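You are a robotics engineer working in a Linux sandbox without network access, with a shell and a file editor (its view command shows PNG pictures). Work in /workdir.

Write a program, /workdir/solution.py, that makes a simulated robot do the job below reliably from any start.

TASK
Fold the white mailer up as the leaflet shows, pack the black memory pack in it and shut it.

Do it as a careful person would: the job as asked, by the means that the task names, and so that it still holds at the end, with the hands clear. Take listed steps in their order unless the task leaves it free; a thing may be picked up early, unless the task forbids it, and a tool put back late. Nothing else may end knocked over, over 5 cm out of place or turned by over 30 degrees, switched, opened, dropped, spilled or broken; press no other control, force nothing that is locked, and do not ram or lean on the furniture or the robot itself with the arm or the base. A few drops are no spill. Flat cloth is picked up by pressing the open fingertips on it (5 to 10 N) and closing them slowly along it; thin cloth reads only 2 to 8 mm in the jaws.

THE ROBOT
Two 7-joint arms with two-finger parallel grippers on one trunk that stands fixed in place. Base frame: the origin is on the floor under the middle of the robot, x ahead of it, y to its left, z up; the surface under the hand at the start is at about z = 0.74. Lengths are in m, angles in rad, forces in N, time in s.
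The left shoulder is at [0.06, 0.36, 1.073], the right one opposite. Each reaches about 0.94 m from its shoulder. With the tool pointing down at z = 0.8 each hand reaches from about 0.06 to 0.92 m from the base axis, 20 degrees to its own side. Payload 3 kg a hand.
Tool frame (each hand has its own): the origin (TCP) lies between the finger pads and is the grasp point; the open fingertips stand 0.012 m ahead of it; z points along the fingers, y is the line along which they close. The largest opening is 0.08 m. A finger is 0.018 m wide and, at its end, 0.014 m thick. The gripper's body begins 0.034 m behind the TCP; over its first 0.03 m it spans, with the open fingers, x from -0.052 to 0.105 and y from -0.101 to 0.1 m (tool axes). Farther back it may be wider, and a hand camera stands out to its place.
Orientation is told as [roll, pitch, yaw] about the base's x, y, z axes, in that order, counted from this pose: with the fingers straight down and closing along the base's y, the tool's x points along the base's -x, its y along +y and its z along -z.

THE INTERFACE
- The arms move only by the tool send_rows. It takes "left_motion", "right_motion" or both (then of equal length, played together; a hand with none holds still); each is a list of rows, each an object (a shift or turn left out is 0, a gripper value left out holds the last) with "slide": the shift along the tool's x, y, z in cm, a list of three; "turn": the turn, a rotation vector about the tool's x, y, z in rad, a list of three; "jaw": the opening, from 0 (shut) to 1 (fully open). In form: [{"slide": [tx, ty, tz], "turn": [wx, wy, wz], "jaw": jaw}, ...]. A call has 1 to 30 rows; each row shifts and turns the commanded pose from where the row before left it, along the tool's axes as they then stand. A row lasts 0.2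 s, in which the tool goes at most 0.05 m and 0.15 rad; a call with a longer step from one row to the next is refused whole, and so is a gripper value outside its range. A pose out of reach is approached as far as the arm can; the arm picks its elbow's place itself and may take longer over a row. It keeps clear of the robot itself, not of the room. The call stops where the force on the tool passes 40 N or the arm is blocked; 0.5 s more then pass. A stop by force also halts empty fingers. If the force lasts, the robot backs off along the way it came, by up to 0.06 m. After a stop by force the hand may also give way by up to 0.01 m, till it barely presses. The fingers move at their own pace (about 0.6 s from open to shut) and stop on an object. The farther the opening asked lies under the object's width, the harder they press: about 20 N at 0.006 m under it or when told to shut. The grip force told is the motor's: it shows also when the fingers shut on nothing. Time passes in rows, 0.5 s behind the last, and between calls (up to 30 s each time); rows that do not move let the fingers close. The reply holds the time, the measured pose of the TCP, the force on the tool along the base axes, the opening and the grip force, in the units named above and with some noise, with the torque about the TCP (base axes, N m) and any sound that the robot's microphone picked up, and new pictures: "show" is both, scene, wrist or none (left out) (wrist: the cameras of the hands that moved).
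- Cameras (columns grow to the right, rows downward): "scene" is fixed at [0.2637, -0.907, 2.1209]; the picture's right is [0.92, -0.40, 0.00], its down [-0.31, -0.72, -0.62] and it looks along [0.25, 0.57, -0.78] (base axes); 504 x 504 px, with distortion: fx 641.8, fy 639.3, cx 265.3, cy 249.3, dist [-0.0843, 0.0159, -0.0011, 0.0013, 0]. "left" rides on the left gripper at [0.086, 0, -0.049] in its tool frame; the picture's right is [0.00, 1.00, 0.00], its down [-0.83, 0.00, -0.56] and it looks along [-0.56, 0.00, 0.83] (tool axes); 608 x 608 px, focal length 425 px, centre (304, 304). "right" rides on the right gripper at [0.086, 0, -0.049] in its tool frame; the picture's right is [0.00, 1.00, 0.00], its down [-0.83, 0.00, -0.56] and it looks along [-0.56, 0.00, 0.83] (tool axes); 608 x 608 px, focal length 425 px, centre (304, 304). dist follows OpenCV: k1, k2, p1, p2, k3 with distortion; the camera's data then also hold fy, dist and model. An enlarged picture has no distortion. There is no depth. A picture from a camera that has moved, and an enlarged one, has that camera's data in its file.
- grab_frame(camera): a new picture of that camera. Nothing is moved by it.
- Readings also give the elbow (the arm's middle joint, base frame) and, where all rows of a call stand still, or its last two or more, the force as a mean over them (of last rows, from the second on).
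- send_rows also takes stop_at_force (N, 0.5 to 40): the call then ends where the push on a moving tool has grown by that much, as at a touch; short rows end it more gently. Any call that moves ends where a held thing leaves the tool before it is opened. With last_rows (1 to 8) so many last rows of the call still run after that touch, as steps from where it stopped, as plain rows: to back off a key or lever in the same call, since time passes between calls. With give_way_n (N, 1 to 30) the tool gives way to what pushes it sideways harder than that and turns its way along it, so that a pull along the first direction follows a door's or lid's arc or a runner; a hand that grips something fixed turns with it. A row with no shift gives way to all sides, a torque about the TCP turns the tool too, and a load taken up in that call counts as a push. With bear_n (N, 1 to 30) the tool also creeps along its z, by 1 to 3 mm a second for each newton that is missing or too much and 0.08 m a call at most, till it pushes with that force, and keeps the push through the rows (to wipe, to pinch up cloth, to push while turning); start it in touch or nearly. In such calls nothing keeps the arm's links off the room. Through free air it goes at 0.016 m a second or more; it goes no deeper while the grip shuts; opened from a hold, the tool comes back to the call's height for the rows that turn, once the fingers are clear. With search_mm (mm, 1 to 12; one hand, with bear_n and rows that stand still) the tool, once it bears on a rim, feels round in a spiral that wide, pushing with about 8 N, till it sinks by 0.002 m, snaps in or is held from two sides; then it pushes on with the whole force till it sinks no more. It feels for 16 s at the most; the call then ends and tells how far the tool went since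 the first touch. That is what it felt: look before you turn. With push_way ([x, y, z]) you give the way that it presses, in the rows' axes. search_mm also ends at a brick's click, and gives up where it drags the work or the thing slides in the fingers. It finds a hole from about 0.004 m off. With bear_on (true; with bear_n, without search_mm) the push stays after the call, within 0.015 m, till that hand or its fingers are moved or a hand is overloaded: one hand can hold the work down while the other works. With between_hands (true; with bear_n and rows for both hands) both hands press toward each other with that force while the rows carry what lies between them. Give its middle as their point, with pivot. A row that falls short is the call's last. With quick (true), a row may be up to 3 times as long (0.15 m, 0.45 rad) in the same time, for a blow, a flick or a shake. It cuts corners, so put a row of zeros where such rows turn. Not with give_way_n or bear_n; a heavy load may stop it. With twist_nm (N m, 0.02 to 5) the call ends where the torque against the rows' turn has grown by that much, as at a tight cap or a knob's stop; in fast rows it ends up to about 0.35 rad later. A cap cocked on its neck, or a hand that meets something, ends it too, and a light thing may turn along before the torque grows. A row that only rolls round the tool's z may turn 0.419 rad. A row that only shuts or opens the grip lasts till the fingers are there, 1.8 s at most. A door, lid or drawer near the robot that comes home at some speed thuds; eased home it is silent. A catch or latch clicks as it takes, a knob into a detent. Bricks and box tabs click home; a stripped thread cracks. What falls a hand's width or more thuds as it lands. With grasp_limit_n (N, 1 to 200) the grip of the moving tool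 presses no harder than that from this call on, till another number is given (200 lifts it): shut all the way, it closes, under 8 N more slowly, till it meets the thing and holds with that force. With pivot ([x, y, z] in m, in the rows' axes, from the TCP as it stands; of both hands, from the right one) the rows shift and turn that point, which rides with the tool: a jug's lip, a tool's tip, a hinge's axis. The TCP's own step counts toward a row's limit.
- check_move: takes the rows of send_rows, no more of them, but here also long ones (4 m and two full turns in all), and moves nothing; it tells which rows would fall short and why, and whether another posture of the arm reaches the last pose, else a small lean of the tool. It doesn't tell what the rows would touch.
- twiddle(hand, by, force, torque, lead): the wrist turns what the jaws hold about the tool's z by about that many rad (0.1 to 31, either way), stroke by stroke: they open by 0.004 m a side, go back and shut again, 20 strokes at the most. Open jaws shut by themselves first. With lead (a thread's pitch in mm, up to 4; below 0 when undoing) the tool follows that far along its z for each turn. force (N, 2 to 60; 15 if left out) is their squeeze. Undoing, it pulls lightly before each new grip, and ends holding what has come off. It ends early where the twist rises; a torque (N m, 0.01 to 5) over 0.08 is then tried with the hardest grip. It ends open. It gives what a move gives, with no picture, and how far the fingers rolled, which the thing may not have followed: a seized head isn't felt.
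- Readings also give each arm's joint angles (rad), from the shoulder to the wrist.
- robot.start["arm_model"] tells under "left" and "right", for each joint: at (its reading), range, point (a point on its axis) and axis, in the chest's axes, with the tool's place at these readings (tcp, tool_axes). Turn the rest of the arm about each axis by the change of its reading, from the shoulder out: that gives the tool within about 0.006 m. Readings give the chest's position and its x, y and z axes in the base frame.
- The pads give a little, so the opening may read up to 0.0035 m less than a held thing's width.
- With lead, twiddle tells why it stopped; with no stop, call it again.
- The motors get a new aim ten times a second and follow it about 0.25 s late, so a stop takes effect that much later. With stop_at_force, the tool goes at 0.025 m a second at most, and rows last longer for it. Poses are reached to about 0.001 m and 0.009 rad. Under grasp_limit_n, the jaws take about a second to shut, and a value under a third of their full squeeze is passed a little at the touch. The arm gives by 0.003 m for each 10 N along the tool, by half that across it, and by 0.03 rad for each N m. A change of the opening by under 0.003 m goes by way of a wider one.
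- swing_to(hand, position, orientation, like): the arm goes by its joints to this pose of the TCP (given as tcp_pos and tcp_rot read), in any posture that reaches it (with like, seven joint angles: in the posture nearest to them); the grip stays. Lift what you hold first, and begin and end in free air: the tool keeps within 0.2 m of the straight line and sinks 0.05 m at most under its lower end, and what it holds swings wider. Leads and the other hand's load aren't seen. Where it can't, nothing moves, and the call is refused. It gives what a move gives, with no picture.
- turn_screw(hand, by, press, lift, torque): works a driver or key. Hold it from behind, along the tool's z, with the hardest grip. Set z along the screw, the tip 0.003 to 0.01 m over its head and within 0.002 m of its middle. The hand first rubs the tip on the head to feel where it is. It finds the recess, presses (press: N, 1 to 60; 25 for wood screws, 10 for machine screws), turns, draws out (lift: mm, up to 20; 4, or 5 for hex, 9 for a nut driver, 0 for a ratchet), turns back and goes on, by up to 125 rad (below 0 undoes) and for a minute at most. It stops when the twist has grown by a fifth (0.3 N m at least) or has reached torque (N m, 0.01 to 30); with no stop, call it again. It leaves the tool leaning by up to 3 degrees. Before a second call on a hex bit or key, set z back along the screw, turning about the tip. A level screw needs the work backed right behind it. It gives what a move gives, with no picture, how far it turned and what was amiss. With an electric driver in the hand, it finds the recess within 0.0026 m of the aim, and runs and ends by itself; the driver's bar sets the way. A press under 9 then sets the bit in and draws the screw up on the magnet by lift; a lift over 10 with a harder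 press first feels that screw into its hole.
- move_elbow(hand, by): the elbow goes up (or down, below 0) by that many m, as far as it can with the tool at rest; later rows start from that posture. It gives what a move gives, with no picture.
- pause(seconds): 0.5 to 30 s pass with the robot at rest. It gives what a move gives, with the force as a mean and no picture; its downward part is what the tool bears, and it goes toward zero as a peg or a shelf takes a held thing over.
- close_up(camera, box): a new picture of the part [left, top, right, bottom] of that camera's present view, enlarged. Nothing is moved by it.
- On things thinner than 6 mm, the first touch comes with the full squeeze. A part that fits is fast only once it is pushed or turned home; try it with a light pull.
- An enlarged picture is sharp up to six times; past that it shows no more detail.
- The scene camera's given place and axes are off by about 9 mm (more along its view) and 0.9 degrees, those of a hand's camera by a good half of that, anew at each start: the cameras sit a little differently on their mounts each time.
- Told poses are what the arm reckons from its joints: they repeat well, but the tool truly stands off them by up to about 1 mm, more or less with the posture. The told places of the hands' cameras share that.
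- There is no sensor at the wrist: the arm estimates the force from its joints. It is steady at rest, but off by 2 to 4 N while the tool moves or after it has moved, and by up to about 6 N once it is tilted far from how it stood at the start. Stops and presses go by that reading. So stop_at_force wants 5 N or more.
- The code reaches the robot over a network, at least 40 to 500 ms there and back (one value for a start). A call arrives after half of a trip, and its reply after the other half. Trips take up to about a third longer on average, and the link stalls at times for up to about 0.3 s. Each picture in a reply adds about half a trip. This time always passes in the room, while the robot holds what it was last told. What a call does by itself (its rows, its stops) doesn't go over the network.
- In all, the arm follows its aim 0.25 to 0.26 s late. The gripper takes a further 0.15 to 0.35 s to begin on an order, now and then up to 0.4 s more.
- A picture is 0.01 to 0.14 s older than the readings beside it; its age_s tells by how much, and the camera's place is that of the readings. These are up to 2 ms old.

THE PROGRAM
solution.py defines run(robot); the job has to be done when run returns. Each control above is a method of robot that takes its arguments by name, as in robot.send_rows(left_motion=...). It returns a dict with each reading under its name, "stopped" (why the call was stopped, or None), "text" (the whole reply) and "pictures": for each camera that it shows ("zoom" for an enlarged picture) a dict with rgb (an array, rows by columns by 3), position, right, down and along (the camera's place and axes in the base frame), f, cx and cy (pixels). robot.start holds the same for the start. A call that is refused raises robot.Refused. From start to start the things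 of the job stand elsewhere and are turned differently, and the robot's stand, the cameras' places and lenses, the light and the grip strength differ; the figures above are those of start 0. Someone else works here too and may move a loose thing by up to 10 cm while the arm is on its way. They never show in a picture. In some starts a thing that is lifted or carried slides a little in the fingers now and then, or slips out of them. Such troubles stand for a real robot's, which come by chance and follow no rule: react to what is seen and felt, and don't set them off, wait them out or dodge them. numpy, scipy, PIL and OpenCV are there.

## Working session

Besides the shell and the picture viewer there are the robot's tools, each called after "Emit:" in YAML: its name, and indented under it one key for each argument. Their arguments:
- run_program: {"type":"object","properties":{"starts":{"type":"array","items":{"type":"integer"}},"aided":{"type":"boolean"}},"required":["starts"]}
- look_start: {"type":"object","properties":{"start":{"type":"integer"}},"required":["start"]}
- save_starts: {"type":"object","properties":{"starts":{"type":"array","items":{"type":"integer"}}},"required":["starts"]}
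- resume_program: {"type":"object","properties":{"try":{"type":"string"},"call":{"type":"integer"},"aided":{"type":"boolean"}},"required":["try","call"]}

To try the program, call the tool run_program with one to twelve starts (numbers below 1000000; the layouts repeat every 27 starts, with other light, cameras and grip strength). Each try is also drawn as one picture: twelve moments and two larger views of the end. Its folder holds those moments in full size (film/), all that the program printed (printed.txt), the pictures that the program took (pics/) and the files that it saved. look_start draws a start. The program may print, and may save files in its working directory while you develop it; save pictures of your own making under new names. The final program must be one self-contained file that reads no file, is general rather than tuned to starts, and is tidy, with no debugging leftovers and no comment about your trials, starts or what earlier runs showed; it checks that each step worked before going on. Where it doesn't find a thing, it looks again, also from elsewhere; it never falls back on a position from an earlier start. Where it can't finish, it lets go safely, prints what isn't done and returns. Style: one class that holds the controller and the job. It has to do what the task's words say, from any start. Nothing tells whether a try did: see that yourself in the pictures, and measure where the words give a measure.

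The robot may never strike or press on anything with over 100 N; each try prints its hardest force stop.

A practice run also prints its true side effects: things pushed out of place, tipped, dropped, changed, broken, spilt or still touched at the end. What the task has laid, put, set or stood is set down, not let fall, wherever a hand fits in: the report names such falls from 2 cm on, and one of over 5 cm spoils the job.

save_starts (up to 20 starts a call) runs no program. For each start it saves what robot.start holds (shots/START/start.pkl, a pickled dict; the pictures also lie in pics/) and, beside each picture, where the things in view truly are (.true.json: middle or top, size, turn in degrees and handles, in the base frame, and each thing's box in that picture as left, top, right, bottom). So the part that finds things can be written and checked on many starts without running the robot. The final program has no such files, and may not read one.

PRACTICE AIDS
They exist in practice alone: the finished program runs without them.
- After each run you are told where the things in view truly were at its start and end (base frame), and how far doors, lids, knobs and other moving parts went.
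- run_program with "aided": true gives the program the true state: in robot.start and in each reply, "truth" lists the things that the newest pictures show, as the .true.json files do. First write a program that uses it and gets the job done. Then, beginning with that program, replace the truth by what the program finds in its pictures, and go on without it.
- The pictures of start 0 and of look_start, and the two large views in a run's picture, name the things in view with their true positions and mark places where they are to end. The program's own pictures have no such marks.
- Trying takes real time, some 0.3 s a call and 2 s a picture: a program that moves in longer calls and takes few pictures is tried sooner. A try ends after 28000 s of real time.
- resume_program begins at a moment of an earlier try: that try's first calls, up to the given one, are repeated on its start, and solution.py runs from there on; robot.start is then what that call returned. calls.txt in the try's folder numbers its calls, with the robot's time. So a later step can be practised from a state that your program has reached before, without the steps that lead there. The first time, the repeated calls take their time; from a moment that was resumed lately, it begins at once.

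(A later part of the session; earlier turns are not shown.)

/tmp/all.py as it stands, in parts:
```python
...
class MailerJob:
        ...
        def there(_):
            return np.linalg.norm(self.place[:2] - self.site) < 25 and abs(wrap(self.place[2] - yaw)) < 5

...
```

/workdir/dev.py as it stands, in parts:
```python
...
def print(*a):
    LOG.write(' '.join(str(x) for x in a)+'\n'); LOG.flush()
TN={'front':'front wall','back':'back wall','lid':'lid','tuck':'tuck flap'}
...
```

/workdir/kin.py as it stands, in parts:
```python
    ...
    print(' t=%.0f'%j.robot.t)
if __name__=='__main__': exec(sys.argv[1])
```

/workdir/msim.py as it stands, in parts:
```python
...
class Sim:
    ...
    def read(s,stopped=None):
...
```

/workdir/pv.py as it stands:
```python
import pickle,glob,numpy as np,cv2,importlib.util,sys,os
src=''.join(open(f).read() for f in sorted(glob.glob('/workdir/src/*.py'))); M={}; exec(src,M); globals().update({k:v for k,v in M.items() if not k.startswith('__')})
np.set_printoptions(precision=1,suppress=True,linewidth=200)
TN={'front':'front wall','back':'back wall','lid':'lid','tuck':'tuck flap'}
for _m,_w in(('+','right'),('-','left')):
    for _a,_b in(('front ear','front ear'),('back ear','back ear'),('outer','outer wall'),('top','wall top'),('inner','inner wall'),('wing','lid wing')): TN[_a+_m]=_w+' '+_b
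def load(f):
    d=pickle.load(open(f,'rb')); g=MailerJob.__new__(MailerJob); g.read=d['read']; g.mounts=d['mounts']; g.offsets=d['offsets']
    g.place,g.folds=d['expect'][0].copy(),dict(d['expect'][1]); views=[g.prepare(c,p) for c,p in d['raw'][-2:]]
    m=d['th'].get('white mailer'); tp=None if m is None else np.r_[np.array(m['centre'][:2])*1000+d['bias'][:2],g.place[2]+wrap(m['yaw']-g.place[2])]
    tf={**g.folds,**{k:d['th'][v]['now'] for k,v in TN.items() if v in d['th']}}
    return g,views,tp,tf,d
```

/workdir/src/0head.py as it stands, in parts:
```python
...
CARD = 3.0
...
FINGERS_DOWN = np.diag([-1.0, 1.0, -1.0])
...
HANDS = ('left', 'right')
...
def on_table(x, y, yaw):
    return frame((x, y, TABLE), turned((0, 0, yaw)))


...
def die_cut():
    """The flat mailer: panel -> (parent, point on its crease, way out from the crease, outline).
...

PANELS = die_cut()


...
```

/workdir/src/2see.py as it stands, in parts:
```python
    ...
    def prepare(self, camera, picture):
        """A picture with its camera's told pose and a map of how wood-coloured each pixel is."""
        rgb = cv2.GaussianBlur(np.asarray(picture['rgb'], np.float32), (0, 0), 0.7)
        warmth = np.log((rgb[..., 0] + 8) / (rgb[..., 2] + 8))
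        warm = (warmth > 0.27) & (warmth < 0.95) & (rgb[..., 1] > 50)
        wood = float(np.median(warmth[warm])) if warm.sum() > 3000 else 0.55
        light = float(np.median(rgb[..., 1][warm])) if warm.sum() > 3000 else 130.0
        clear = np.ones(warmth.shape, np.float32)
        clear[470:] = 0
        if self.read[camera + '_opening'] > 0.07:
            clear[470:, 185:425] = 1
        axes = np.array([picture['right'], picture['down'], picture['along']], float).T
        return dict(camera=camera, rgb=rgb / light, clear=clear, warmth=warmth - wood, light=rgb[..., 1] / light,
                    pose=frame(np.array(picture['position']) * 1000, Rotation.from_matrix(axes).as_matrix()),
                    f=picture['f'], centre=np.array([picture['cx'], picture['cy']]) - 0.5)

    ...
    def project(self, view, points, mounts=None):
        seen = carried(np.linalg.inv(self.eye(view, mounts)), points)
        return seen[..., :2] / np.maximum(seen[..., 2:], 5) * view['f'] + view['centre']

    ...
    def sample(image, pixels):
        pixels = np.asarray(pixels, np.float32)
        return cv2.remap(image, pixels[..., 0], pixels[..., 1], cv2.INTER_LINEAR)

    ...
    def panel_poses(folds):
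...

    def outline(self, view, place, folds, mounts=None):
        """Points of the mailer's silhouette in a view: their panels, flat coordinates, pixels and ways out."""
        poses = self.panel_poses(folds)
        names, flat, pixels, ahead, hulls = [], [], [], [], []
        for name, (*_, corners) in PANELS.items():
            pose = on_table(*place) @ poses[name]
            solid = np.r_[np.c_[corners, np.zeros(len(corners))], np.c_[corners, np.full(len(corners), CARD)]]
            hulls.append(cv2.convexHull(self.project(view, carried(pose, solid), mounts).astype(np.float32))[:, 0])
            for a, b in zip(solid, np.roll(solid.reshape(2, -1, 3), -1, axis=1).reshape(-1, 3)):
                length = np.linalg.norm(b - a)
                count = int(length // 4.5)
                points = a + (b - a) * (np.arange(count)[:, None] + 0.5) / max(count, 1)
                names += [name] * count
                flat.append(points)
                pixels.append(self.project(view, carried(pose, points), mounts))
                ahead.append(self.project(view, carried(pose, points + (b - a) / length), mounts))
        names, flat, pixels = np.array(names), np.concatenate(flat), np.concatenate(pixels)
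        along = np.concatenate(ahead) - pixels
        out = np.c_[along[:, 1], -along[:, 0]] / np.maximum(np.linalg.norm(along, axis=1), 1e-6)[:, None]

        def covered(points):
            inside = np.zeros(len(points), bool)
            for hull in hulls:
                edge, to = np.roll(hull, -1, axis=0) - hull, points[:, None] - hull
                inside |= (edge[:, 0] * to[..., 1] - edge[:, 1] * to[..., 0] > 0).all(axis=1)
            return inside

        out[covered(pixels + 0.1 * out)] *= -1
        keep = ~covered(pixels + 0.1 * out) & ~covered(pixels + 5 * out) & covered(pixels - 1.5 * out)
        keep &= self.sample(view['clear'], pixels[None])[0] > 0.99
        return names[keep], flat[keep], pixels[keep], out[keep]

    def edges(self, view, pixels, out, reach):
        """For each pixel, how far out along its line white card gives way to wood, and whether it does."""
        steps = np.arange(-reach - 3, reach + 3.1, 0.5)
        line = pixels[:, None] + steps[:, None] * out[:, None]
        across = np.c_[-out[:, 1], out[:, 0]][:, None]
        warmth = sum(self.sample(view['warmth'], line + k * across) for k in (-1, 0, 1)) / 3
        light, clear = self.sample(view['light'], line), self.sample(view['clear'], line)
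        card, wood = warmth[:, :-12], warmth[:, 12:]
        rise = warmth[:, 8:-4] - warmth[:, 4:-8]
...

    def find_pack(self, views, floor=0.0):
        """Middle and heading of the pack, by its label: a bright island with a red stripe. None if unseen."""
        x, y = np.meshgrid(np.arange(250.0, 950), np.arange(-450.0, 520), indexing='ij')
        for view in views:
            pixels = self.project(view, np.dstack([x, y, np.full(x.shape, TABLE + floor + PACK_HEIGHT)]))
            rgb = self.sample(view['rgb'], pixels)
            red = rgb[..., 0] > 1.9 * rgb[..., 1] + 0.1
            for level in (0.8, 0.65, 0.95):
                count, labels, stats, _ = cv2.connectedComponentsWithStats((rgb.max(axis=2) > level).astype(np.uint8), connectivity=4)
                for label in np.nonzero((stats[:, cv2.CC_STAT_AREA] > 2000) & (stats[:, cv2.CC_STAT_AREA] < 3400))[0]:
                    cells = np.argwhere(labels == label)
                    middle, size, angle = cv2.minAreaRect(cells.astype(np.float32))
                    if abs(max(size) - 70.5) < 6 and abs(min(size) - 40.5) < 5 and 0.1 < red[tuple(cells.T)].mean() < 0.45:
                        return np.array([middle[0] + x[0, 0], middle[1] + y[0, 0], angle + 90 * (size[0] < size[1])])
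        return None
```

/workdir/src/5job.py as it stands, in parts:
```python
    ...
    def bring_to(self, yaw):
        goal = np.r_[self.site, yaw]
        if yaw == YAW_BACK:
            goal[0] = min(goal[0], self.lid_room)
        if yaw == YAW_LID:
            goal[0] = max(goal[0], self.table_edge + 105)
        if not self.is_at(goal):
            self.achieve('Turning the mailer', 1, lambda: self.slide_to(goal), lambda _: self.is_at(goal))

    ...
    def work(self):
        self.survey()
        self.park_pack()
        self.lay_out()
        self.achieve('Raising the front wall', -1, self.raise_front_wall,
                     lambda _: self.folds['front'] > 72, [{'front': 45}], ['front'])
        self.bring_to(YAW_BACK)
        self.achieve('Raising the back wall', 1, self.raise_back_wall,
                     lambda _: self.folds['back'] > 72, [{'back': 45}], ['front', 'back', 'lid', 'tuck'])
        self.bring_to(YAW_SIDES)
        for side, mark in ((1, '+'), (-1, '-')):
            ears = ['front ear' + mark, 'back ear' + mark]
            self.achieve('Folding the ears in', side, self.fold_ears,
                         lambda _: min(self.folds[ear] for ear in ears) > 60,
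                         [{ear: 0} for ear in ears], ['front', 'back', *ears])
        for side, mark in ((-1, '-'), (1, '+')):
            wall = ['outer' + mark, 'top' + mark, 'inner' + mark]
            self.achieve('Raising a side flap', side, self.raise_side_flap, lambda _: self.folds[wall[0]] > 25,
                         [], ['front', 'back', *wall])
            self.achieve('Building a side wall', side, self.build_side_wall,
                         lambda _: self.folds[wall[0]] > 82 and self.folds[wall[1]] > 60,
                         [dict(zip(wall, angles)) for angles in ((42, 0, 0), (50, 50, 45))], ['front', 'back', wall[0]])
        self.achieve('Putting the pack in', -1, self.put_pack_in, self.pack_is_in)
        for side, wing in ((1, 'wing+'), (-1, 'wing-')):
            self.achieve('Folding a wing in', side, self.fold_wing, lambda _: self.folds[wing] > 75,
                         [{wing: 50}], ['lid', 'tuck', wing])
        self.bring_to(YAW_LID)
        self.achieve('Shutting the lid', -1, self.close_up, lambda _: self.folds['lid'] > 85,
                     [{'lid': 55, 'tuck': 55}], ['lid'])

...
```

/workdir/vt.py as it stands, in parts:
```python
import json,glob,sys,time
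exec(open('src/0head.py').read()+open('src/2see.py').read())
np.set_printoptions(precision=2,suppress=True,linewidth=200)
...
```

View /workdir/v/a.png

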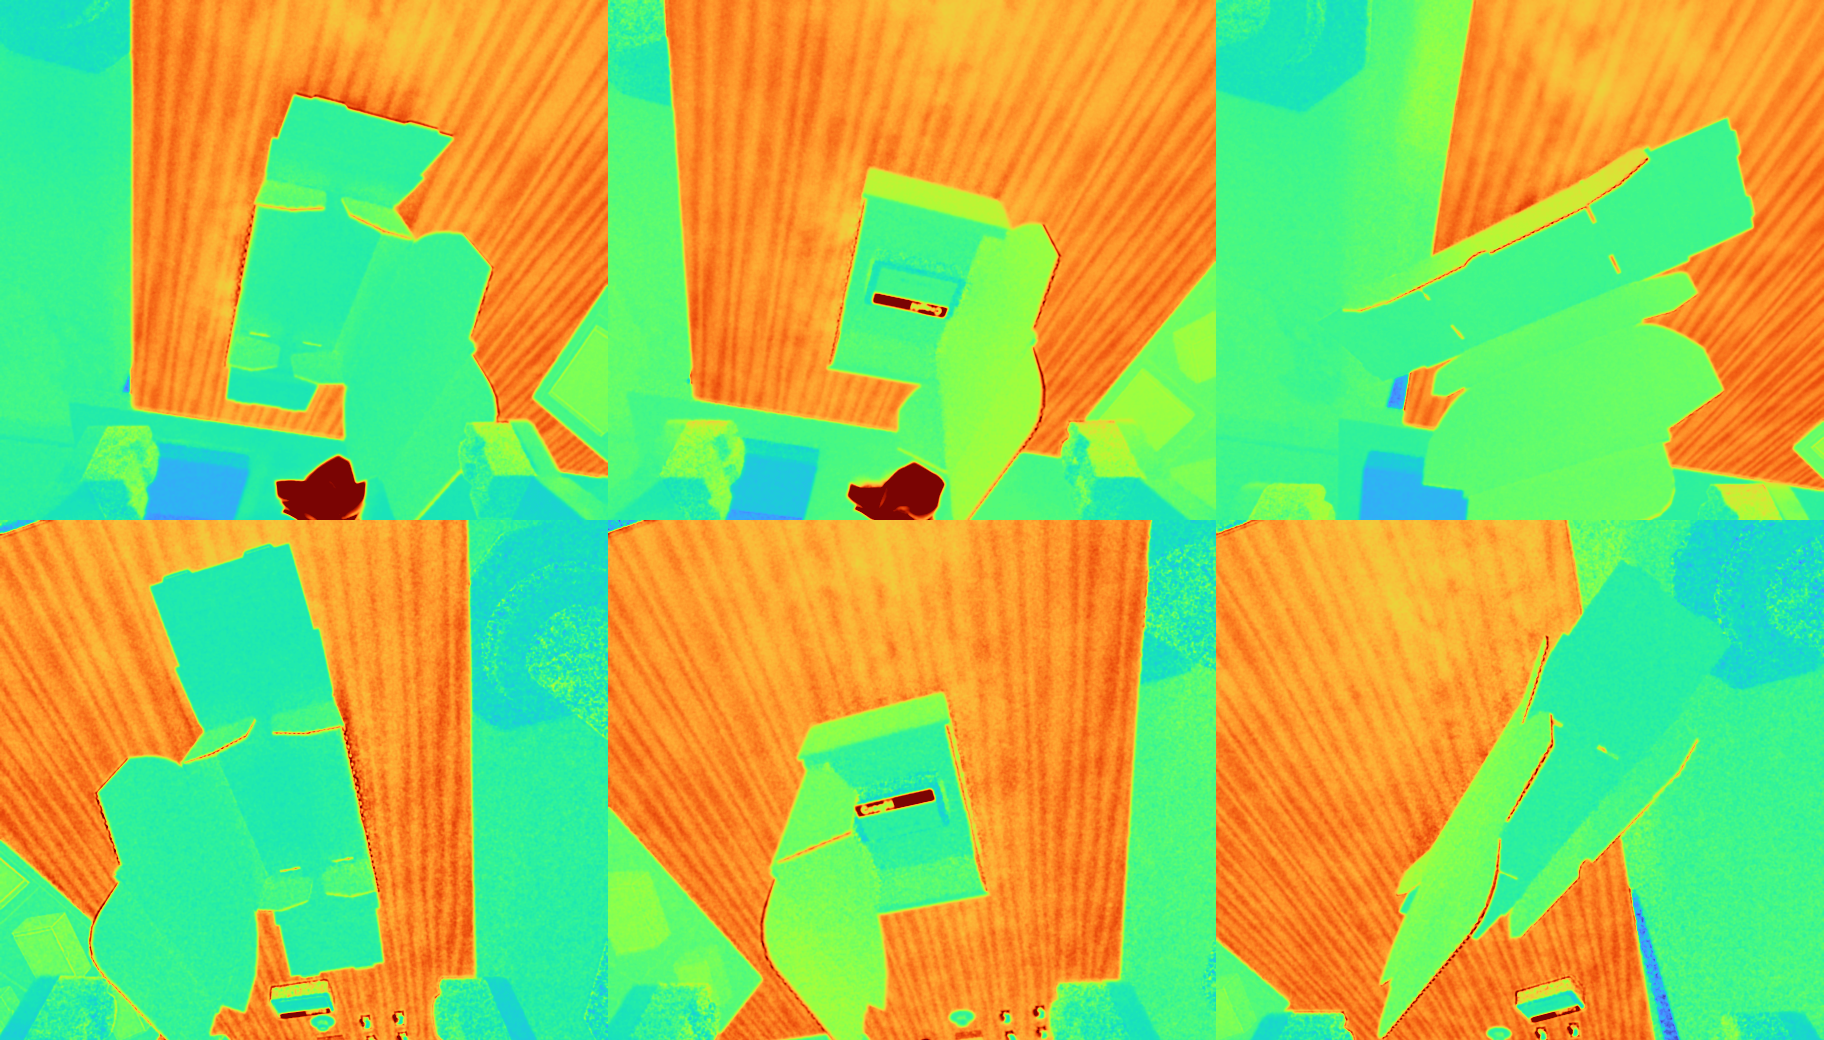

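```bash
cd /workdir; python3 - <<'E'
from pv import *
for f in ('041_start22/dump240','041_start4/dump418','041_start0/dump205','041_start26/dump244'):
    g,views,tp,tf,d=load('runs/%s.pkl'%f)
    for v,(c,p) in zip(views,d['raw'][-2:]):
        dark=(v['light'][380:520,90:150]<0.25).mean(1); print(f,c,p['f'],p['cx'],p['cy'],380+np.argmax(dark>0.3),g.mounts[c])
import pickle
for s in range(0,27,4):
    d=pickle.load(open('shots/%d/start.pkl'%s,'rb'))
    for c in HANDS:
        p=d['pictures'][c]; R=Rotation.from_euler('xyz',d[c+'_tcp_rot']).as_matrix()@FINGERS_DOWN
        print(s,c,R.T@(np.array(p['position'])-d[c+'_tcp_pos'])*1000,(R.T@p['along']*100),p['f'],p['cy'])
E
```

```text
041_start22/dump240 left 425.0 304.0 304.0 427 [ -1.8   1.7 -10.7  -0.2  -0.2   0.3]
041_start22/dump240 right 425.0 304.0 304.0 476 [ 6.2 -3.9 -6.5  0.3  0.4 -0.4]
041_start4/dump418 left 425.0 304.0 304.0 421 [ 1.9  4.1 -5.3 -0.1  0.3 -0. ]
041_start4/dump418 right 425.0 304.0 304.0 484 [ 4.9 -2.8  1.   0.1  0.6 -0.2]
041_start0/dump205 left 425.0 304.0 304.0 490 [ 0.6 -3.8  9.1  0.   0.2  0. ]
041_start0/dump205 right 425.0 304.0 304.0 493 [-1.5 -5.9  6.7  0.3 -0.4 -0. ]
041_start26/dump244 left 425.0 304.0 304.0 448 [ 2.1 -0.9 -0.1 -0.1 -0.2 -0.1]
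041_start26/dump244 right 425.0 304.0 304.0 450 [ 2.8  1.6 -6.1  0.1 -0.  -0.1]
0 left [ 86.7   1.7 -48.5] [-56.2   0.1  82.8] 425.0 304.0
0 right [ 86.1  -0.5 -48.1] [-56.2   0.1  82.7] 425.0 304.0
4 left [ 87.3  -0.9 -48.6] [-56.3   0.1  82.7] 425.0 304.0
4 right [ 85.6  -0.5 -48.4] [-56.2  -0.1  82.7] 425.0 304.0
8 left [ 86.2  -1.6 -48.7] [-56.3   0.1  82.7] 425.0 304.0
8 right [ 85.5   0.4 -48.3] [-56.2  -0.   82.7] 425.0 304.0
12 left [ 84.9   0.5 -48.5] [-56.3  -0.   82.6] 425.0 304.0
12 right [ 86.4   0.4 -48. ] [-56.3   0.   82.6] 425.0 304.0
16 left [ 85.    1.1 -47.8] [-56.3  -0.1  82.7] 425.0 304.0
16 right [ 86.7   0.1 -47.9] [-56.3  -0.1  82.6] 425.0 304.0
20 left [ 85.   -1.9 -48. ] [-56.2  -0.   82.7] 425.0 304.0
20 right [ 85.7   0.2 -48.1] [-56.2   0.   82.7] 425.0 304.0
24 left [ 87.5  -0.2 -48.3] [-56.2   0.1  82.7] 425.0 304.0
24 right [ 85.8  -0.6 -47.6] [-56.3   0.1  82.7] 425.0 304.0
```

```bash
cd /workdir; cp -r src src_old1; python3 - <<'E'
p='src/0head.py'; s=open(p).read()
s=s.replace('''PANELS = die_cut()
''','''def within(outline, points, margin=0.0):
    """Which of the points lie within the convex hull of an outline."""
    hull = cv2.convexHull(outline.astype(np.float32))[:, 0]
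    along = np.roll(hull, -1, axis=0) - hull
    inward = np.c_[-along[:, 1], along[:, 0]] / np.linalg.norm(along, axis=1)[:, None]
    return (points @ inward.T - (hull * inward).sum(axis=1) > -margin).all(axis=-1)


def rims():
    """Points round all panels: the panel's number, the flat place, the way out, and whether the card is cut there."""
    numbers, points, ways = [], [], []
    for number, (*_, outline) in enumerate(PANELS.values()):
        sense = np.sign(cv2.contourArea(outline.astype(np.float32), True))
        for a, b in zip(outline, np.roll(outline, -1, axis=0)):
            length = np.linalg.norm(b - a)
            count = int(length // 4.5)
            numbers += [number] * count
            points += [a + (b - a) * (i + 0.5) / count for i in range(count)]
            ways += [(b - a)[::-1] * (sense, -sense) / length] * count
    numbers, points, ways = np.array(numbers), np.array(points), np.array(ways)
    joined = [within(outline, points + 0.3 * ways) & (numbers != number) & ('wing' not in name or np.abs(points[:, 0]) < 83)
              for number, (name, (*_, outline)) in enumerate(PANELS.items())]
    return numbers, points, ways, ~np.any(joined, axis=0)


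PANELS = die_cut()
RIM_PANEL, RIM_POINT, RIM_WAY, RIM_CUT = rims()
''')
open(p,'w').write(s)
p='src/2see.py'; s=open(p).read()
s=s.replace('''        clear[470:] = 0
        if self.read[camera + '_opening'] > 0.07:
            clear[470:, 185:425] = 1''','''        clear[415:] = 0
        if self.read[camera + '_opening'] > 0.07:
            clear[415:, 185:425] = 1''')
a=s.index("    def outline("); b=s.index("    def find_pack(")
s=s[:a]+'''    def outline(self, view, place, folds, mounts=None):
        """The rims of the faces that a view shows, where they end at the background or at a brown cut edge:
        their panels, flat places, pixels, ways out, and whether the cut edge is in sight."""
        poses = on_table(*place) @ np.array(list(self.panel_poses(folds).values()))
        eye = self.eye(view, mounts)
        eyes = np.linalg.inv(poses) @ eye
        faces = CARD * (eyes[:, 2, 3] > CARD / 2)
        flat = np.c_[RIM_POINT, faces[RIM_PANEL]]

        def pixels_of(shift):
            points = np.einsum('nij,nj->ni', poses[RIM_PANEL, :3, :3], flat + shift) + poses[RIM_PANEL, :3, 3]
            return self.project(view, points, mounts)

        def depths(pixels):
            rays = np.c_[(pixels - view['centre']) / view['f'], np.ones(len(pixels))]
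            result = np.full((len(PANELS), len(pixels)), np.inf)
            for number, (*_, corners) in enumerate(PANELS.values()):
                way, origin = rays @ eyes[number, :3, :3].T, eyes[number, :3, 3]
                depth = (faces[number] - origin[2]) / way[:, 2]
                hit = (depth > 0) & within(corners, origin[:2] + depth[:, None] * way[:, :2], 0.5)
                result[number, hit] = depth[hit]
            return result

        pixels = pixels_of(0)
        along = pixels_of(np.c_[-RIM_WAY[:, 1], RIM_WAY[:, 0], np.zeros(len(flat))]) - pixels
        out = np.c_[along[:, 1], -along[:, 0]] / np.maximum(np.linalg.norm(along, axis=1), 1e-6)[:, None]
        out *= np.sign(((pixels_of(np.c_[RIM_WAY, np.zeros(len(flat))]) - pixels) * out).sum(axis=1))[:, None]
        other_face = pixels_of(np.outer(CARD - 2 * flat[:, 2], (0, 0, 1)))
        cut = RIM_CUT & (((other_face - pixels) * out).sum(axis=1) > 1.6)
        own = np.einsum('ni,ni->n', eyes[RIM_PANEL, :3, 2], flat - eyes[RIM_PANEL, :3, 3])
        inner, beyond = depths(pixels - 2.5 * out), depths(pixels + 4 * out).min(axis=0)
        backed = np.isfinite(inner).any(axis=0)
        inner[RIM_PANEL, np.arange(len(flat))] = np.inf
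        keep = backed & (inner.min(axis=0) > own - 3) & (np.isinf(beyond) | (cut & (beyond > own + 6)))
        keep &= (np.linalg.norm(along, axis=1) > 0.3) & (self.sample(view['clear'], pixels[None])[0] > 0.99)
        return RIM_PANEL[keep], flat[keep], pixels[keep], out[keep], cut[keep]

    def edges(self, view, pixels, out, reach):
        """For each pixel, how far out along its line the card's white gives way to brown, and whether it does."""
        steps = np.arange(-reach - 3, reach + 3.1, 0.5)
        line = pixels[:, None] + steps[:, None] * out[:, None]
        across = np.c_[-out[:, 1], out[:, 0]][:, None]
        warmth = sum(self.sample(view['warmth'], line + k * across) for k in (-2, -1, 0, 1, 2)) / 5
        clear = self.sample(view['clear'], line) > 0.99
        card, rise = warmth[:, :-12], warmth[:, 8:-4] - warmth[:, 4:-8]
        fits = (card < -0.17) & (np.maximum(warmth[:, 9:-3], warmth[:, 12:]) > np.maximum(card + 0.14, -0.27))
        fits &= clear[:, :-12] & clear[:, 12:] & (self.sample(view['light'], line)[:, :-12] > 0.25)
        peak = np.zeros(rise.shape, bool)
        peak[:, 1:-1] = (rise[:, 1:-1] >= rise[:, :-2]) & (rise[:, 1:-1] > rise[:, 2:]) & (rise[:, 1:-1] > 0.08)
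        cost = np.where(fits & peak, np.abs(steps[6:-6]), np.inf)
        rows, best = np.arange(len(pixels)), np.clip(cost.argmin(axis=1), 1, rise.shape[1] - 2)
        before, at, after = (rise[rows, best + k] for k in (-1, 0, 1))
        fine = 0.25 * (before - after) / np.minimum(before - 2 * at + after, -1e-6)
        return steps[6:-6][best] + np.clip(fine, -0.5, 0.5), np.isfinite(cost.min(axis=1))

    def support(self, views, place, folds, slack=2.0):
        """How many points of the mailer's outline the views bear out, and how many they contradict."""
        right = wrong = 0.0
        for view in views:
            _, _, pixels, out, cut = self.outline(view, place, folds)
            if len(pixels):
                offset, found = self.edges(view, pixels, out, slack + 1)
                wood = self.sample(view['warmth'], (pixels - (slack + 1) * out)[None])[0] > -0.13
                right += (found * np.clip(1.5 - np.abs(offset) / slack, 0, 1)).sum()
                wrong += (~found & (wood | cut)).sum()
        return right, wrong

    def fit(self, views, place, folds=None, free=(), calibrate=False, reaches=(20, 12, 7, 4, 3, 3)):
        """Fit the mailer's outline to the views: its place, the folds named free and, when calibrating,
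        the cameras' mounts."""
        given = {**self.folds, **(folds or {})}
        cameras = sorted({view['camera'] for view in views}) if calibrate else []
        prior = np.r_[place, [given[name] for name in free], np.zeros(6 * len(cameras))]
        spread = np.r_[50, 50, 20, [6.0] * len(free), [3, 3, 6, 0.5, 0.5, 0.5] * len(cameras)]
        x = np.r_[prior[:3 + len(free)], [value for camera in cameras for value in self.mounts[camera]]]

        def unpack(x):
            mounts = dict(zip(cameras, x[3 + len(free):].reshape(-1, 6)))
            return x[:3], {**given, **dict(zip(free, x[3:]))}, {**self.mounts, **mounts}

        def misses(x, matches):
            where, folds, mounts = unpack(x)
            poses = on_table(*where) @ np.array(list(self.panel_poses(folds).values()))
            result = [np.zeros(0)]
            for view, panels, flat, targets, out in matches:
                points = np.einsum('nij,nj->ni', poses[panels, :3, :3], flat) + poses[panels, :3, 3]
                result.append(((self.project(view, points, mounts) - targets) * out).sum(axis=1))
            return np.concatenate(result)

        for reach in reaches:
            matches = []
            for view in views:
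                panels, flat, pixels, out, _ = self.outline(view, *unpack(x))
                if len(pixels):
                    offset, found = self.edges(view, pixels, out, reach)
                    matches.append((view, panels[found], flat[found], (pixels + offset[:, None] * out)[found], out[found]))
            miss = misses(x, matches)
            slope = np.array([(misses(x + 0.05 * unit, matches) - miss) / 0.05 for unit in np.eye(len(x))]).T
            step = np.zeros(len(x))
            for _ in range(8):
                weight = 0.2 / (1 + ((miss + slope @ step) / (0.25 * reach)) ** 2) ** 2
                normal = slope.T @ (slope * weight[:, None]) + np.diag(spread ** -2.0)
                step = -np.linalg.solve(normal, slope.T @ (weight * miss) + (x - prior) / spread ** 2)
            x = x + step
        return unpack(x)

    def share(self, views, place, folds):
        """The share of the outline that the views bear out; 0 if they show too little of it."""
        right, wrong = self.support(views, place, folds)
        return right / (right + wrong) if right > 25 * len(views) else 0.0

    def recognise(self, views, place, states, free):
        """The place and folds that suit the views best, begun from each of these states of the folds.
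        Each fold named free is tried all through its range."""
        def score(place, folds, slack=2.0):
            return np.subtract(*self.support(views, place, folds, slack))

        results = [self.fit(views, place, folds, reaches=(20, 12, 7, 4))[:2] for folds in states]
        place, folds = max(results, key=lambda result: score(*result))
        for name in free:
            angles = folds[name] + 4 * np.arange(-35, 36)
            folds[name] = max(angles[(angles > -20) & (angles < 125)],
                              key=lambda angle: score(place, {**folds, name: angle}, 3.5) - 0.05 * abs(angle - folds[name]))
        loose = {*free, *(name for name in ('front', 'back') if folds[name] > 20), *['lid', 'tuck'] * (folds['back'] > 20)}
        return self.fit(views, place, folds, sorted(loose), reaches=(8, 5, 4, 3, 3))[:2]

    def search(self, views, folds):
        """The rough place of the partly folded mailer, when it isn't where it was."""
        folds = {**self.folds, **folds}
        shifts = np.array([(x, y, 0) for x in range(-144, 145, 8) for y in range(-144, 145, 8)], float)
        best, place = -np.inf, self.place
        for turn in range(-60, 61, 6):
            start, score = self.place + (0, 0, turn), np.zeros(len(shifts))
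            poses = on_table(*start) @ np.array(list(self.panel_poses(folds).values()))
            for view in views:
                panels, flat, _, out, _ = (part[::2] for part in self.outline(view, start, folds))
                if len(panels):
                    points = np.einsum('nij,nj->ni', poses[panels, :3, :3], flat) + poses[panels, :3, 3]
                    pixels = self.project(view, points + shifts[:, None])
                    inner, outer = (self.sample(view['warmth'], pixels + k * out) > -0.15 for k in (-8, 8))
                    score += ((~inner & outer) * 1.0 - inner).sum(axis=1)
            if score.max() > best:
                best, place = score.max(), start + shifts[score.argmax()]
        return place

'''+s[b:]
open(p,'w').write(s)
E
cat > pt.py <<'E'
from pv import *
import time
FREE={'Raising the front wall':['front'],'Raising the back wall':['back','lid'],'Turning the mailer':[],'':[],'Putting the pack in':[],'Shutting the lid':['lid','tuck']}
def draw(g,views,place,folds):
    out=[]
    for v in views:
        im=np.clip(v['rgb'][:,:,::-1]*120,0,255).astype('u1').copy(); _,_,px,o,cut=g.outline(v,place,folds); off,f=g.edges(v,px,o,3)
        for p,a,c in zip(px,f,cut): cv2.circle(im,tuple(np.round(p).astype(int)),1,(0,255,0) if a else (0,0,255) if c else (255,0,0),-1)
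        out.append(im[:540])
    return np.vstack(out)
if __name__=='__main__':
  for f in sys.argv[1:]:
    g,views,tp,tf,d=load(f); w=d['what']; e=dict(g.folds)
    if len(views)<2 or views[0]['camera']==views[1]['camera']: continue
    states=[{}]
    if w in FREE: free=FREE[w]
    elif 'ears' in w: free=[k for k in e if 'ear' in k and e[k]>20]
    elif 'wing' in w: free=[k for k in e if 'wing' in k and e[k]>20]
    else:
        m='+' if e['outer+']>20 and e['outer-']>80 or e['outer+']==45 else '-'; wall=[k+m for k in ('outer','top','inner')]; free=wall[:1]; states+=[dict(zip(wall,a)) for a in((0,0,0),(42,0,0),(40,40,62))]
    if 'lid' in w: states+=[{'lid':55,'tuck':55},{'lid':60,'tuck':0}]
    if 'back' in w: states+=[{'back':0}]
    t=time.time(); p,fo=g.recognise(views,g.place,states,free); t=time.time()-t
    print(f[9:-4].replace('/dump',' '),w[:14].ljust(14),'%.1fs'%t,'r%d w%d'%g.support(views,p,fo),p-tp if tp is not None else '?',' '.join('%s %.0f/%.0f'%(k,fo[k],tf[k]) for k in fo if abs(fo[k]-tf[k])>4 or (k in free and abs(e[k]-tf[k])>8)),flush=True)
E
python3 pt.py runs/041_start26/dump*.pkl runs/041_start22/dump*.pkl
```

```text
start26 046                0.2s r418 w9 [ 1.  -0.7  0.1] 
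start26 096 Raising the fr 0.9s r422 w52 [0.6 0.6 0.2] front ear+ 0/-9 front ear- 0/-9
start26 108 Turning the ma 0.2s r542 w13 [ 0.2 -0.1  0.1] Traceback (most recent call last):
  File "/workdir/pt.py", line 23, in <module>
    t=time.time(); p,fo=g.recognise(views,g.place,states,free); t=time.time()-t
                        ~~~~~~~~~~~^^^^^^^^^^^^^^^^^^^^^^^^^^^
  File "<string>", line 531, in recognise
TypeError: can't multiply sequence by non-int of type 'numpy.bool'
```

```bash
cd /workdir; python3 - <<'E'
p='src/2see.py'; s=open(p).read()
s=s.replace("""        loose = {*free, *(name for name in ('front', 'back') if folds[name] > 20), *['lid', 'tuck'] * (folds['back'] > 20)}
        return self.fit(views, place, folds, sorted(loose), reaches=(8, 5, 4, 3, 3))[:2]""","""        loose = [name for name, (parent, *_) in PANELS.items() if name in free or folds[name] > 20 or folds.get(parent, 0) > 20]
        return self.fit(views, place, folds, loose, reaches=(8, 5, 4, 3, 3))[:2]""")
open(p,'w').write(s)
E
python3 pt.py runs/041_start{26,22,4,0}/dump*.pkl | cut -c1-170
```

```text
start26 046                0.2s r418 w9 [ 1.  -0.7  0.1] 
start26 096 Raising the fr 0.9s r450 w36 [0.5 0.6 0.3] front ear+ -1/-9
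start26 108 Turning the ma 0.3s r543 w12 [ 0.2 -0.1  0.1] 
start26 133 Raising the ba 1.7s r391 w59 [-0.9  0.   0.8] back 76/87 back ear+ -1/-13
start26 145 Turning the ma 0.2s r517 w43 [-0.  -0.2  0.4] back 83/87 back ear- -0/-13
start26 167 Folding the ea 1.2s r545 w23 [ 0.2 -0.   0.4] back 80/87 front ear+ -1/88
start26 189 Folding the ea 2.3s r575 w52 [ 0.  -0.4  0.4] back 81/87
start26 212 Raising a side 1.0s r576 w52 [0.  0.  0.5] back 80/87
start26 244 Building a sid 1.0s r513 w47 [ 0.3 -0.2 -0. ] 
start26 267 Raising a side 1.0s r448 w156 [ 0.7  0.7 -0.3] outer+ 1/1
start26 290 Raising a side 1.0s r449 w123 [-0.1  0.2  0.4] 
start26 324 Building a sid 0.9s r384 w63 [2.1 0.5 0.5] 
start26 346 Putting the pa 0.2s r364 w93 [1.  0.3 0.4] 
start26 374 Folding a wing 0.7s r361 w111 [-0.1  0.3  0.8] wing+ 44/94
start26 397 Folding a wing 1.1s r359 w102 [0.5 0.5 0.3] wing+ 46/94
start26 411 Turning the ma 0.2s r410 w40 [ 0.1 -0.1  0.5] 
start26 445 Shutting the l 1.3s r386 w26 [0.1 0.4 0.4] lid 110/90
start22 061                0.2s r128 w158 [ 3.7 -8.4  0.2] 
start22 073                0.2s r432 w9 [-1.9 -0.5 -0. ] 
start22 123 Raising the fr 0.7s r433 w52 [ 0.3 -0.7 -0.1] 
start22 136 Turning the ma 0.2s r549 w36 [ 0.3 -0.4  0. ] 
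start22 161 Raising the ba 1.3s r459 w69 [ 0.4 -0.7 -0.2] back 76/87 back ear+ -1/-13
start22 173 Turning the ma 0.2s r389 w127 [-0.5 -0.3  0. ] back 82/87 back ear- 0/-13
start22 195 Folding the ea 1.2s r445 w98 [-0.4 -0.1  0.2] back 80/87 front ear+ -1/88
start22 217 Folding the ea 2.2s r467 w145 [-0.8 -0.4  0.2] back 82/87
start22 240 Raising a side 0.9s r475 w131 [-0.4  0.3  0.3] back 81/87
start22 271 Building a sid 0.9s r530 w56 [-0.6 -0.   0.3] back 81/87 back ear- 91/84 outer- 39/40
start22 471 Building a sid 0.9s r503 w54 [-0.2  0.4  0.3] back ear- 88/84 outer- 40/17 top- 39/67 inner- 61/43
start22 502 Building a sid 0.9s r498 w54 [-0.8 -0.5  0.5] back 81/87 back ear- 89/84 outer- 39/18 top- 39/67 inner- 61/43
start22 533 Building a sid 0.9s r401 w140 [-0.2  0.2  0.3] back 82/87 back ear- 89/84 outer- 39/17 top- 38/67 inner- 60/43
start4 061                0.2s r29 w267 [-34.5  25.4 -13.4] 
start4 075                0.2s r483 w8 [0.  0.6 0.3] 
start4 088                0.2s r517 w8 [-0.   0.2 -0.3] 
start4 139 Raising the fr 1.0s r465 w56 [ 0.9  0.1 -0.1] 
start4 152 Turning the ma 0.3s r488 w62 [ 0.6  0.5 -0.2] 
start4 177 Raising the ba 1.9s r382 w110 [ 1.1  0.7 -0.1] back 76/87 back ear+ -1/-14
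start4 190 Turning the ma 0.3s r441 w41 [ 0.7 -0.   0.1] back 82/87 back ear- 0/-14
start4 212 Folding the ea 1.7s r501 w34 [ 0.2 -0.1  0.1] back 80/87
start4 234 Folding the ea 2.2s r510 w61 [0.6 0.1 0.1] back 82/87
start4 257 Raising a side 0.9s r504 w70 [0.5 0.  0.2] back 80/87
start4 290 Building a sid 0.9s r463 w44 [ 0.7 -0.2 -0.3] 
start4 314 Raising a side 0.9s r419 w152 [ 2.6  0.1 -0.5] outer+ 0/0
start4 337 Raising a side 0.9s r389 w126 [ 3.8  0.2 -0.5] 
start4 369 Building a sid 0.9s r339 w96 [ 2.2 -0.1  0.3] 
start4 391 Putting the pa 0.2s r363 w56 [ 3.3 -0.1  0.3] 
start4 418 Folding a wing 0.7s r234 w151 [ 3.3 -0.3  0.3] wing+ 37/92
start4 441 Folding a wing 1.2s r245 w140 [ 3.9  0.3 -0.1] wing+ 31/92 wing- 36/93
start4 455 Turning the ma 0.2s r317 w110 [-0.5 -0.2  0. ] 
start4 487 Shutting the l 1.3s r253 w49 [-0.2 -0.3  0.1] lid 70/60 tuck 28/-6 top+ 90/86 inner+ 89/93
start4 519 Shutting the l 1.3s r78 w233 [  1.  -60.7  -0.6] lid 82/63 tuck 23/-6
start4 552 Shutting the l 1.9s r85 w209 [ -0.8 -53.2   0.3] lid 76/63 tuck 34/-6
start4 585 Shutting the l 1.4s r86 w209 [ -0.3 -50.8   0. ] lid 76/63 tuck 34/-6
start0 047                0.2s r341 w37 [ 0.1  0.8 -0.6] 
start0 060                0.2s r347 w34 [ 0.4  1.  -0.1] 
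start0 073                0.2s r348 w34 [ 0.2  0.7 -0. ] 
start0 086                0.2s r352 w34 [-0.4  0.3 -0.2] 
start0 137 Raising the fr 0.6s r355 w33 [ 0.1  0.2 -0.2] front -0/0
start0 166 Raising the fr 0.6s r353 w88 [-0.  -0.2  0.1] 
start0 179 Turning the ma 0.2s r523 w23 [ 0.3 -0.  -0. ] 
start0 205 Raising the ba 1.2s r376 w70 [-0.3 -0.6  0. ] back 76/87 back ear+ -1/-13
start0 218 Turning the ma 0.2s r465 w41 [-0.  -0.1 -0.3] back 82/87 back ear- 0/-13
start0 241 Folding the ea 1.1s r531 w27 [-0.6 -0.4 -0.1] back 81/87
start0 262 Folding the ea 2.2s r525 w52 [-0.1  0.7 -0.3] back 82/87
start0 285 Raising a side 1.0s r544 w58 [-0.8 -0.5 -0.1] back 80/87
start0 318 Building a sid 1.0s r506 w37 [ 0.5 -0.1 -0.4] 
start0 342 Raising a side 1.0s r490 w35 [ 1.4  0.1 -0.5] outer+ 0/0
start0 366 Raising a side 0.9s r350 w162 [-0.3 -1.2 -0.3] 
start0 3964 Shutting the l 1.3s r27 w155 [-55.8 -50.5   0.2] front 90/71 back 89/70 lid 85/52 tuck 14/34 back ear+ 86/81 top+ 55/46 inner+ 63/58 top- 87/44 inner- 93/69 w
start0 398 Building a sid 1.0s r339 w98 [ 2.6  0.4 -0.2] top+ 90/70 inner+ 90/106
start0 4001 Shutting the l 1.3s r101 w243 [  7.9 -38.8   0. ] lid 118/52 tuck 34/61
start0 4035 Shutting the l 1.4s r236 w217 [ 1.  -0.5 -0.2] back 73/85 tuck 122/83 outer- 85/90 inner- 69/81 wing- 129/155
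start0 4068 Shutting the l 1.3s r23 w264 [ 16.4 -48.8  21.7] front 74/82 lid 87/57 tuck 55/12 top- 46/56 inner- 81/72 wing- 155/126
start0 421 Putting the pa 0.2s r339 w97 [ 2.6  0.2 -0.2] 
start0 449 Folding a wing 0.7s r396 w40 [ 3.2 -0.9  0.3] back 91/87 front ear+ 91/87 outer+ 97/43 top+ 70/54 inner+ 106/63 wing+ 36/94
start0 473 Folding a wing 1.1s r384 w90 [ 1.7 -0.2  0. ] wing+ 42/92 wing- 44/91
start0 487 Turning the ma 0.2s r329 w57 [0.  0.1 0.2] 
```

```bash
cd /workdir; cat > ov.py <<'E'
from pt import *
ims=[]
for f in sys.argv[1:]:
    g,views,tp,tf,d=load('runs/%s.pkl'%f)
    for k in ('back','front'):
        if TN[k] not in d['th'] and tf[k]>20: print(k,'unknown',tf[k])
    print(f,g.support(views,tp,tf),{k:round(v) for k,v in tf.items() if abs(v)>1})
    ims.append(draw(g,views,tp,tf)[:,60:580])
cv2.imwrite('v/a.png',cv2.resize(np.hstack(ims),None,fx=1.25,fy=1.25,interpolation=cv2.INTER_CUBIC))
E
python3 ov.py 041_start26/dump133 041_start26/dump374 041_start26/dump445
```

```text
041_start26/dump133 (np.float64(326.0307532296674), np.float64(57.0)) {'front': 85, 'back': 87, 'tuck': 1, 'front ear+': -9, 'back ear+': -13, 'front ear-': -9}
back unknown 87.2
front unknown 89.7
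041_start26/dump374 (np.float64(223.1294524546829), np.float64(208.0)) {'front': 90, 'back': 87, 'lid': -1, 'front ear+': 90, 'back ear+': 90, 'outer+': 90, 'top+': 91, 'inner+': 88, 'wing+': 94, 'front ear-': 90, 'back ear-': 90, 'outer-': 90, 'top-': 89, 'inner-': 90}
041_start26/dump445 (np.float64(332.155026842549), np.float64(12.0)) {'front': 89, 'back': 91, 'lid': 90, 'tuck': 89, 'front ear+': 90, 'back ear+': 90, 'outer+': 90, 'top+': 91, 'inner+': 88, 'wing+': 94, 'front ear-': 90, 'back ear-': 90, 'outer-': 90, 'top-': 89, 'inner-': 91, 'wing-': 90}
```

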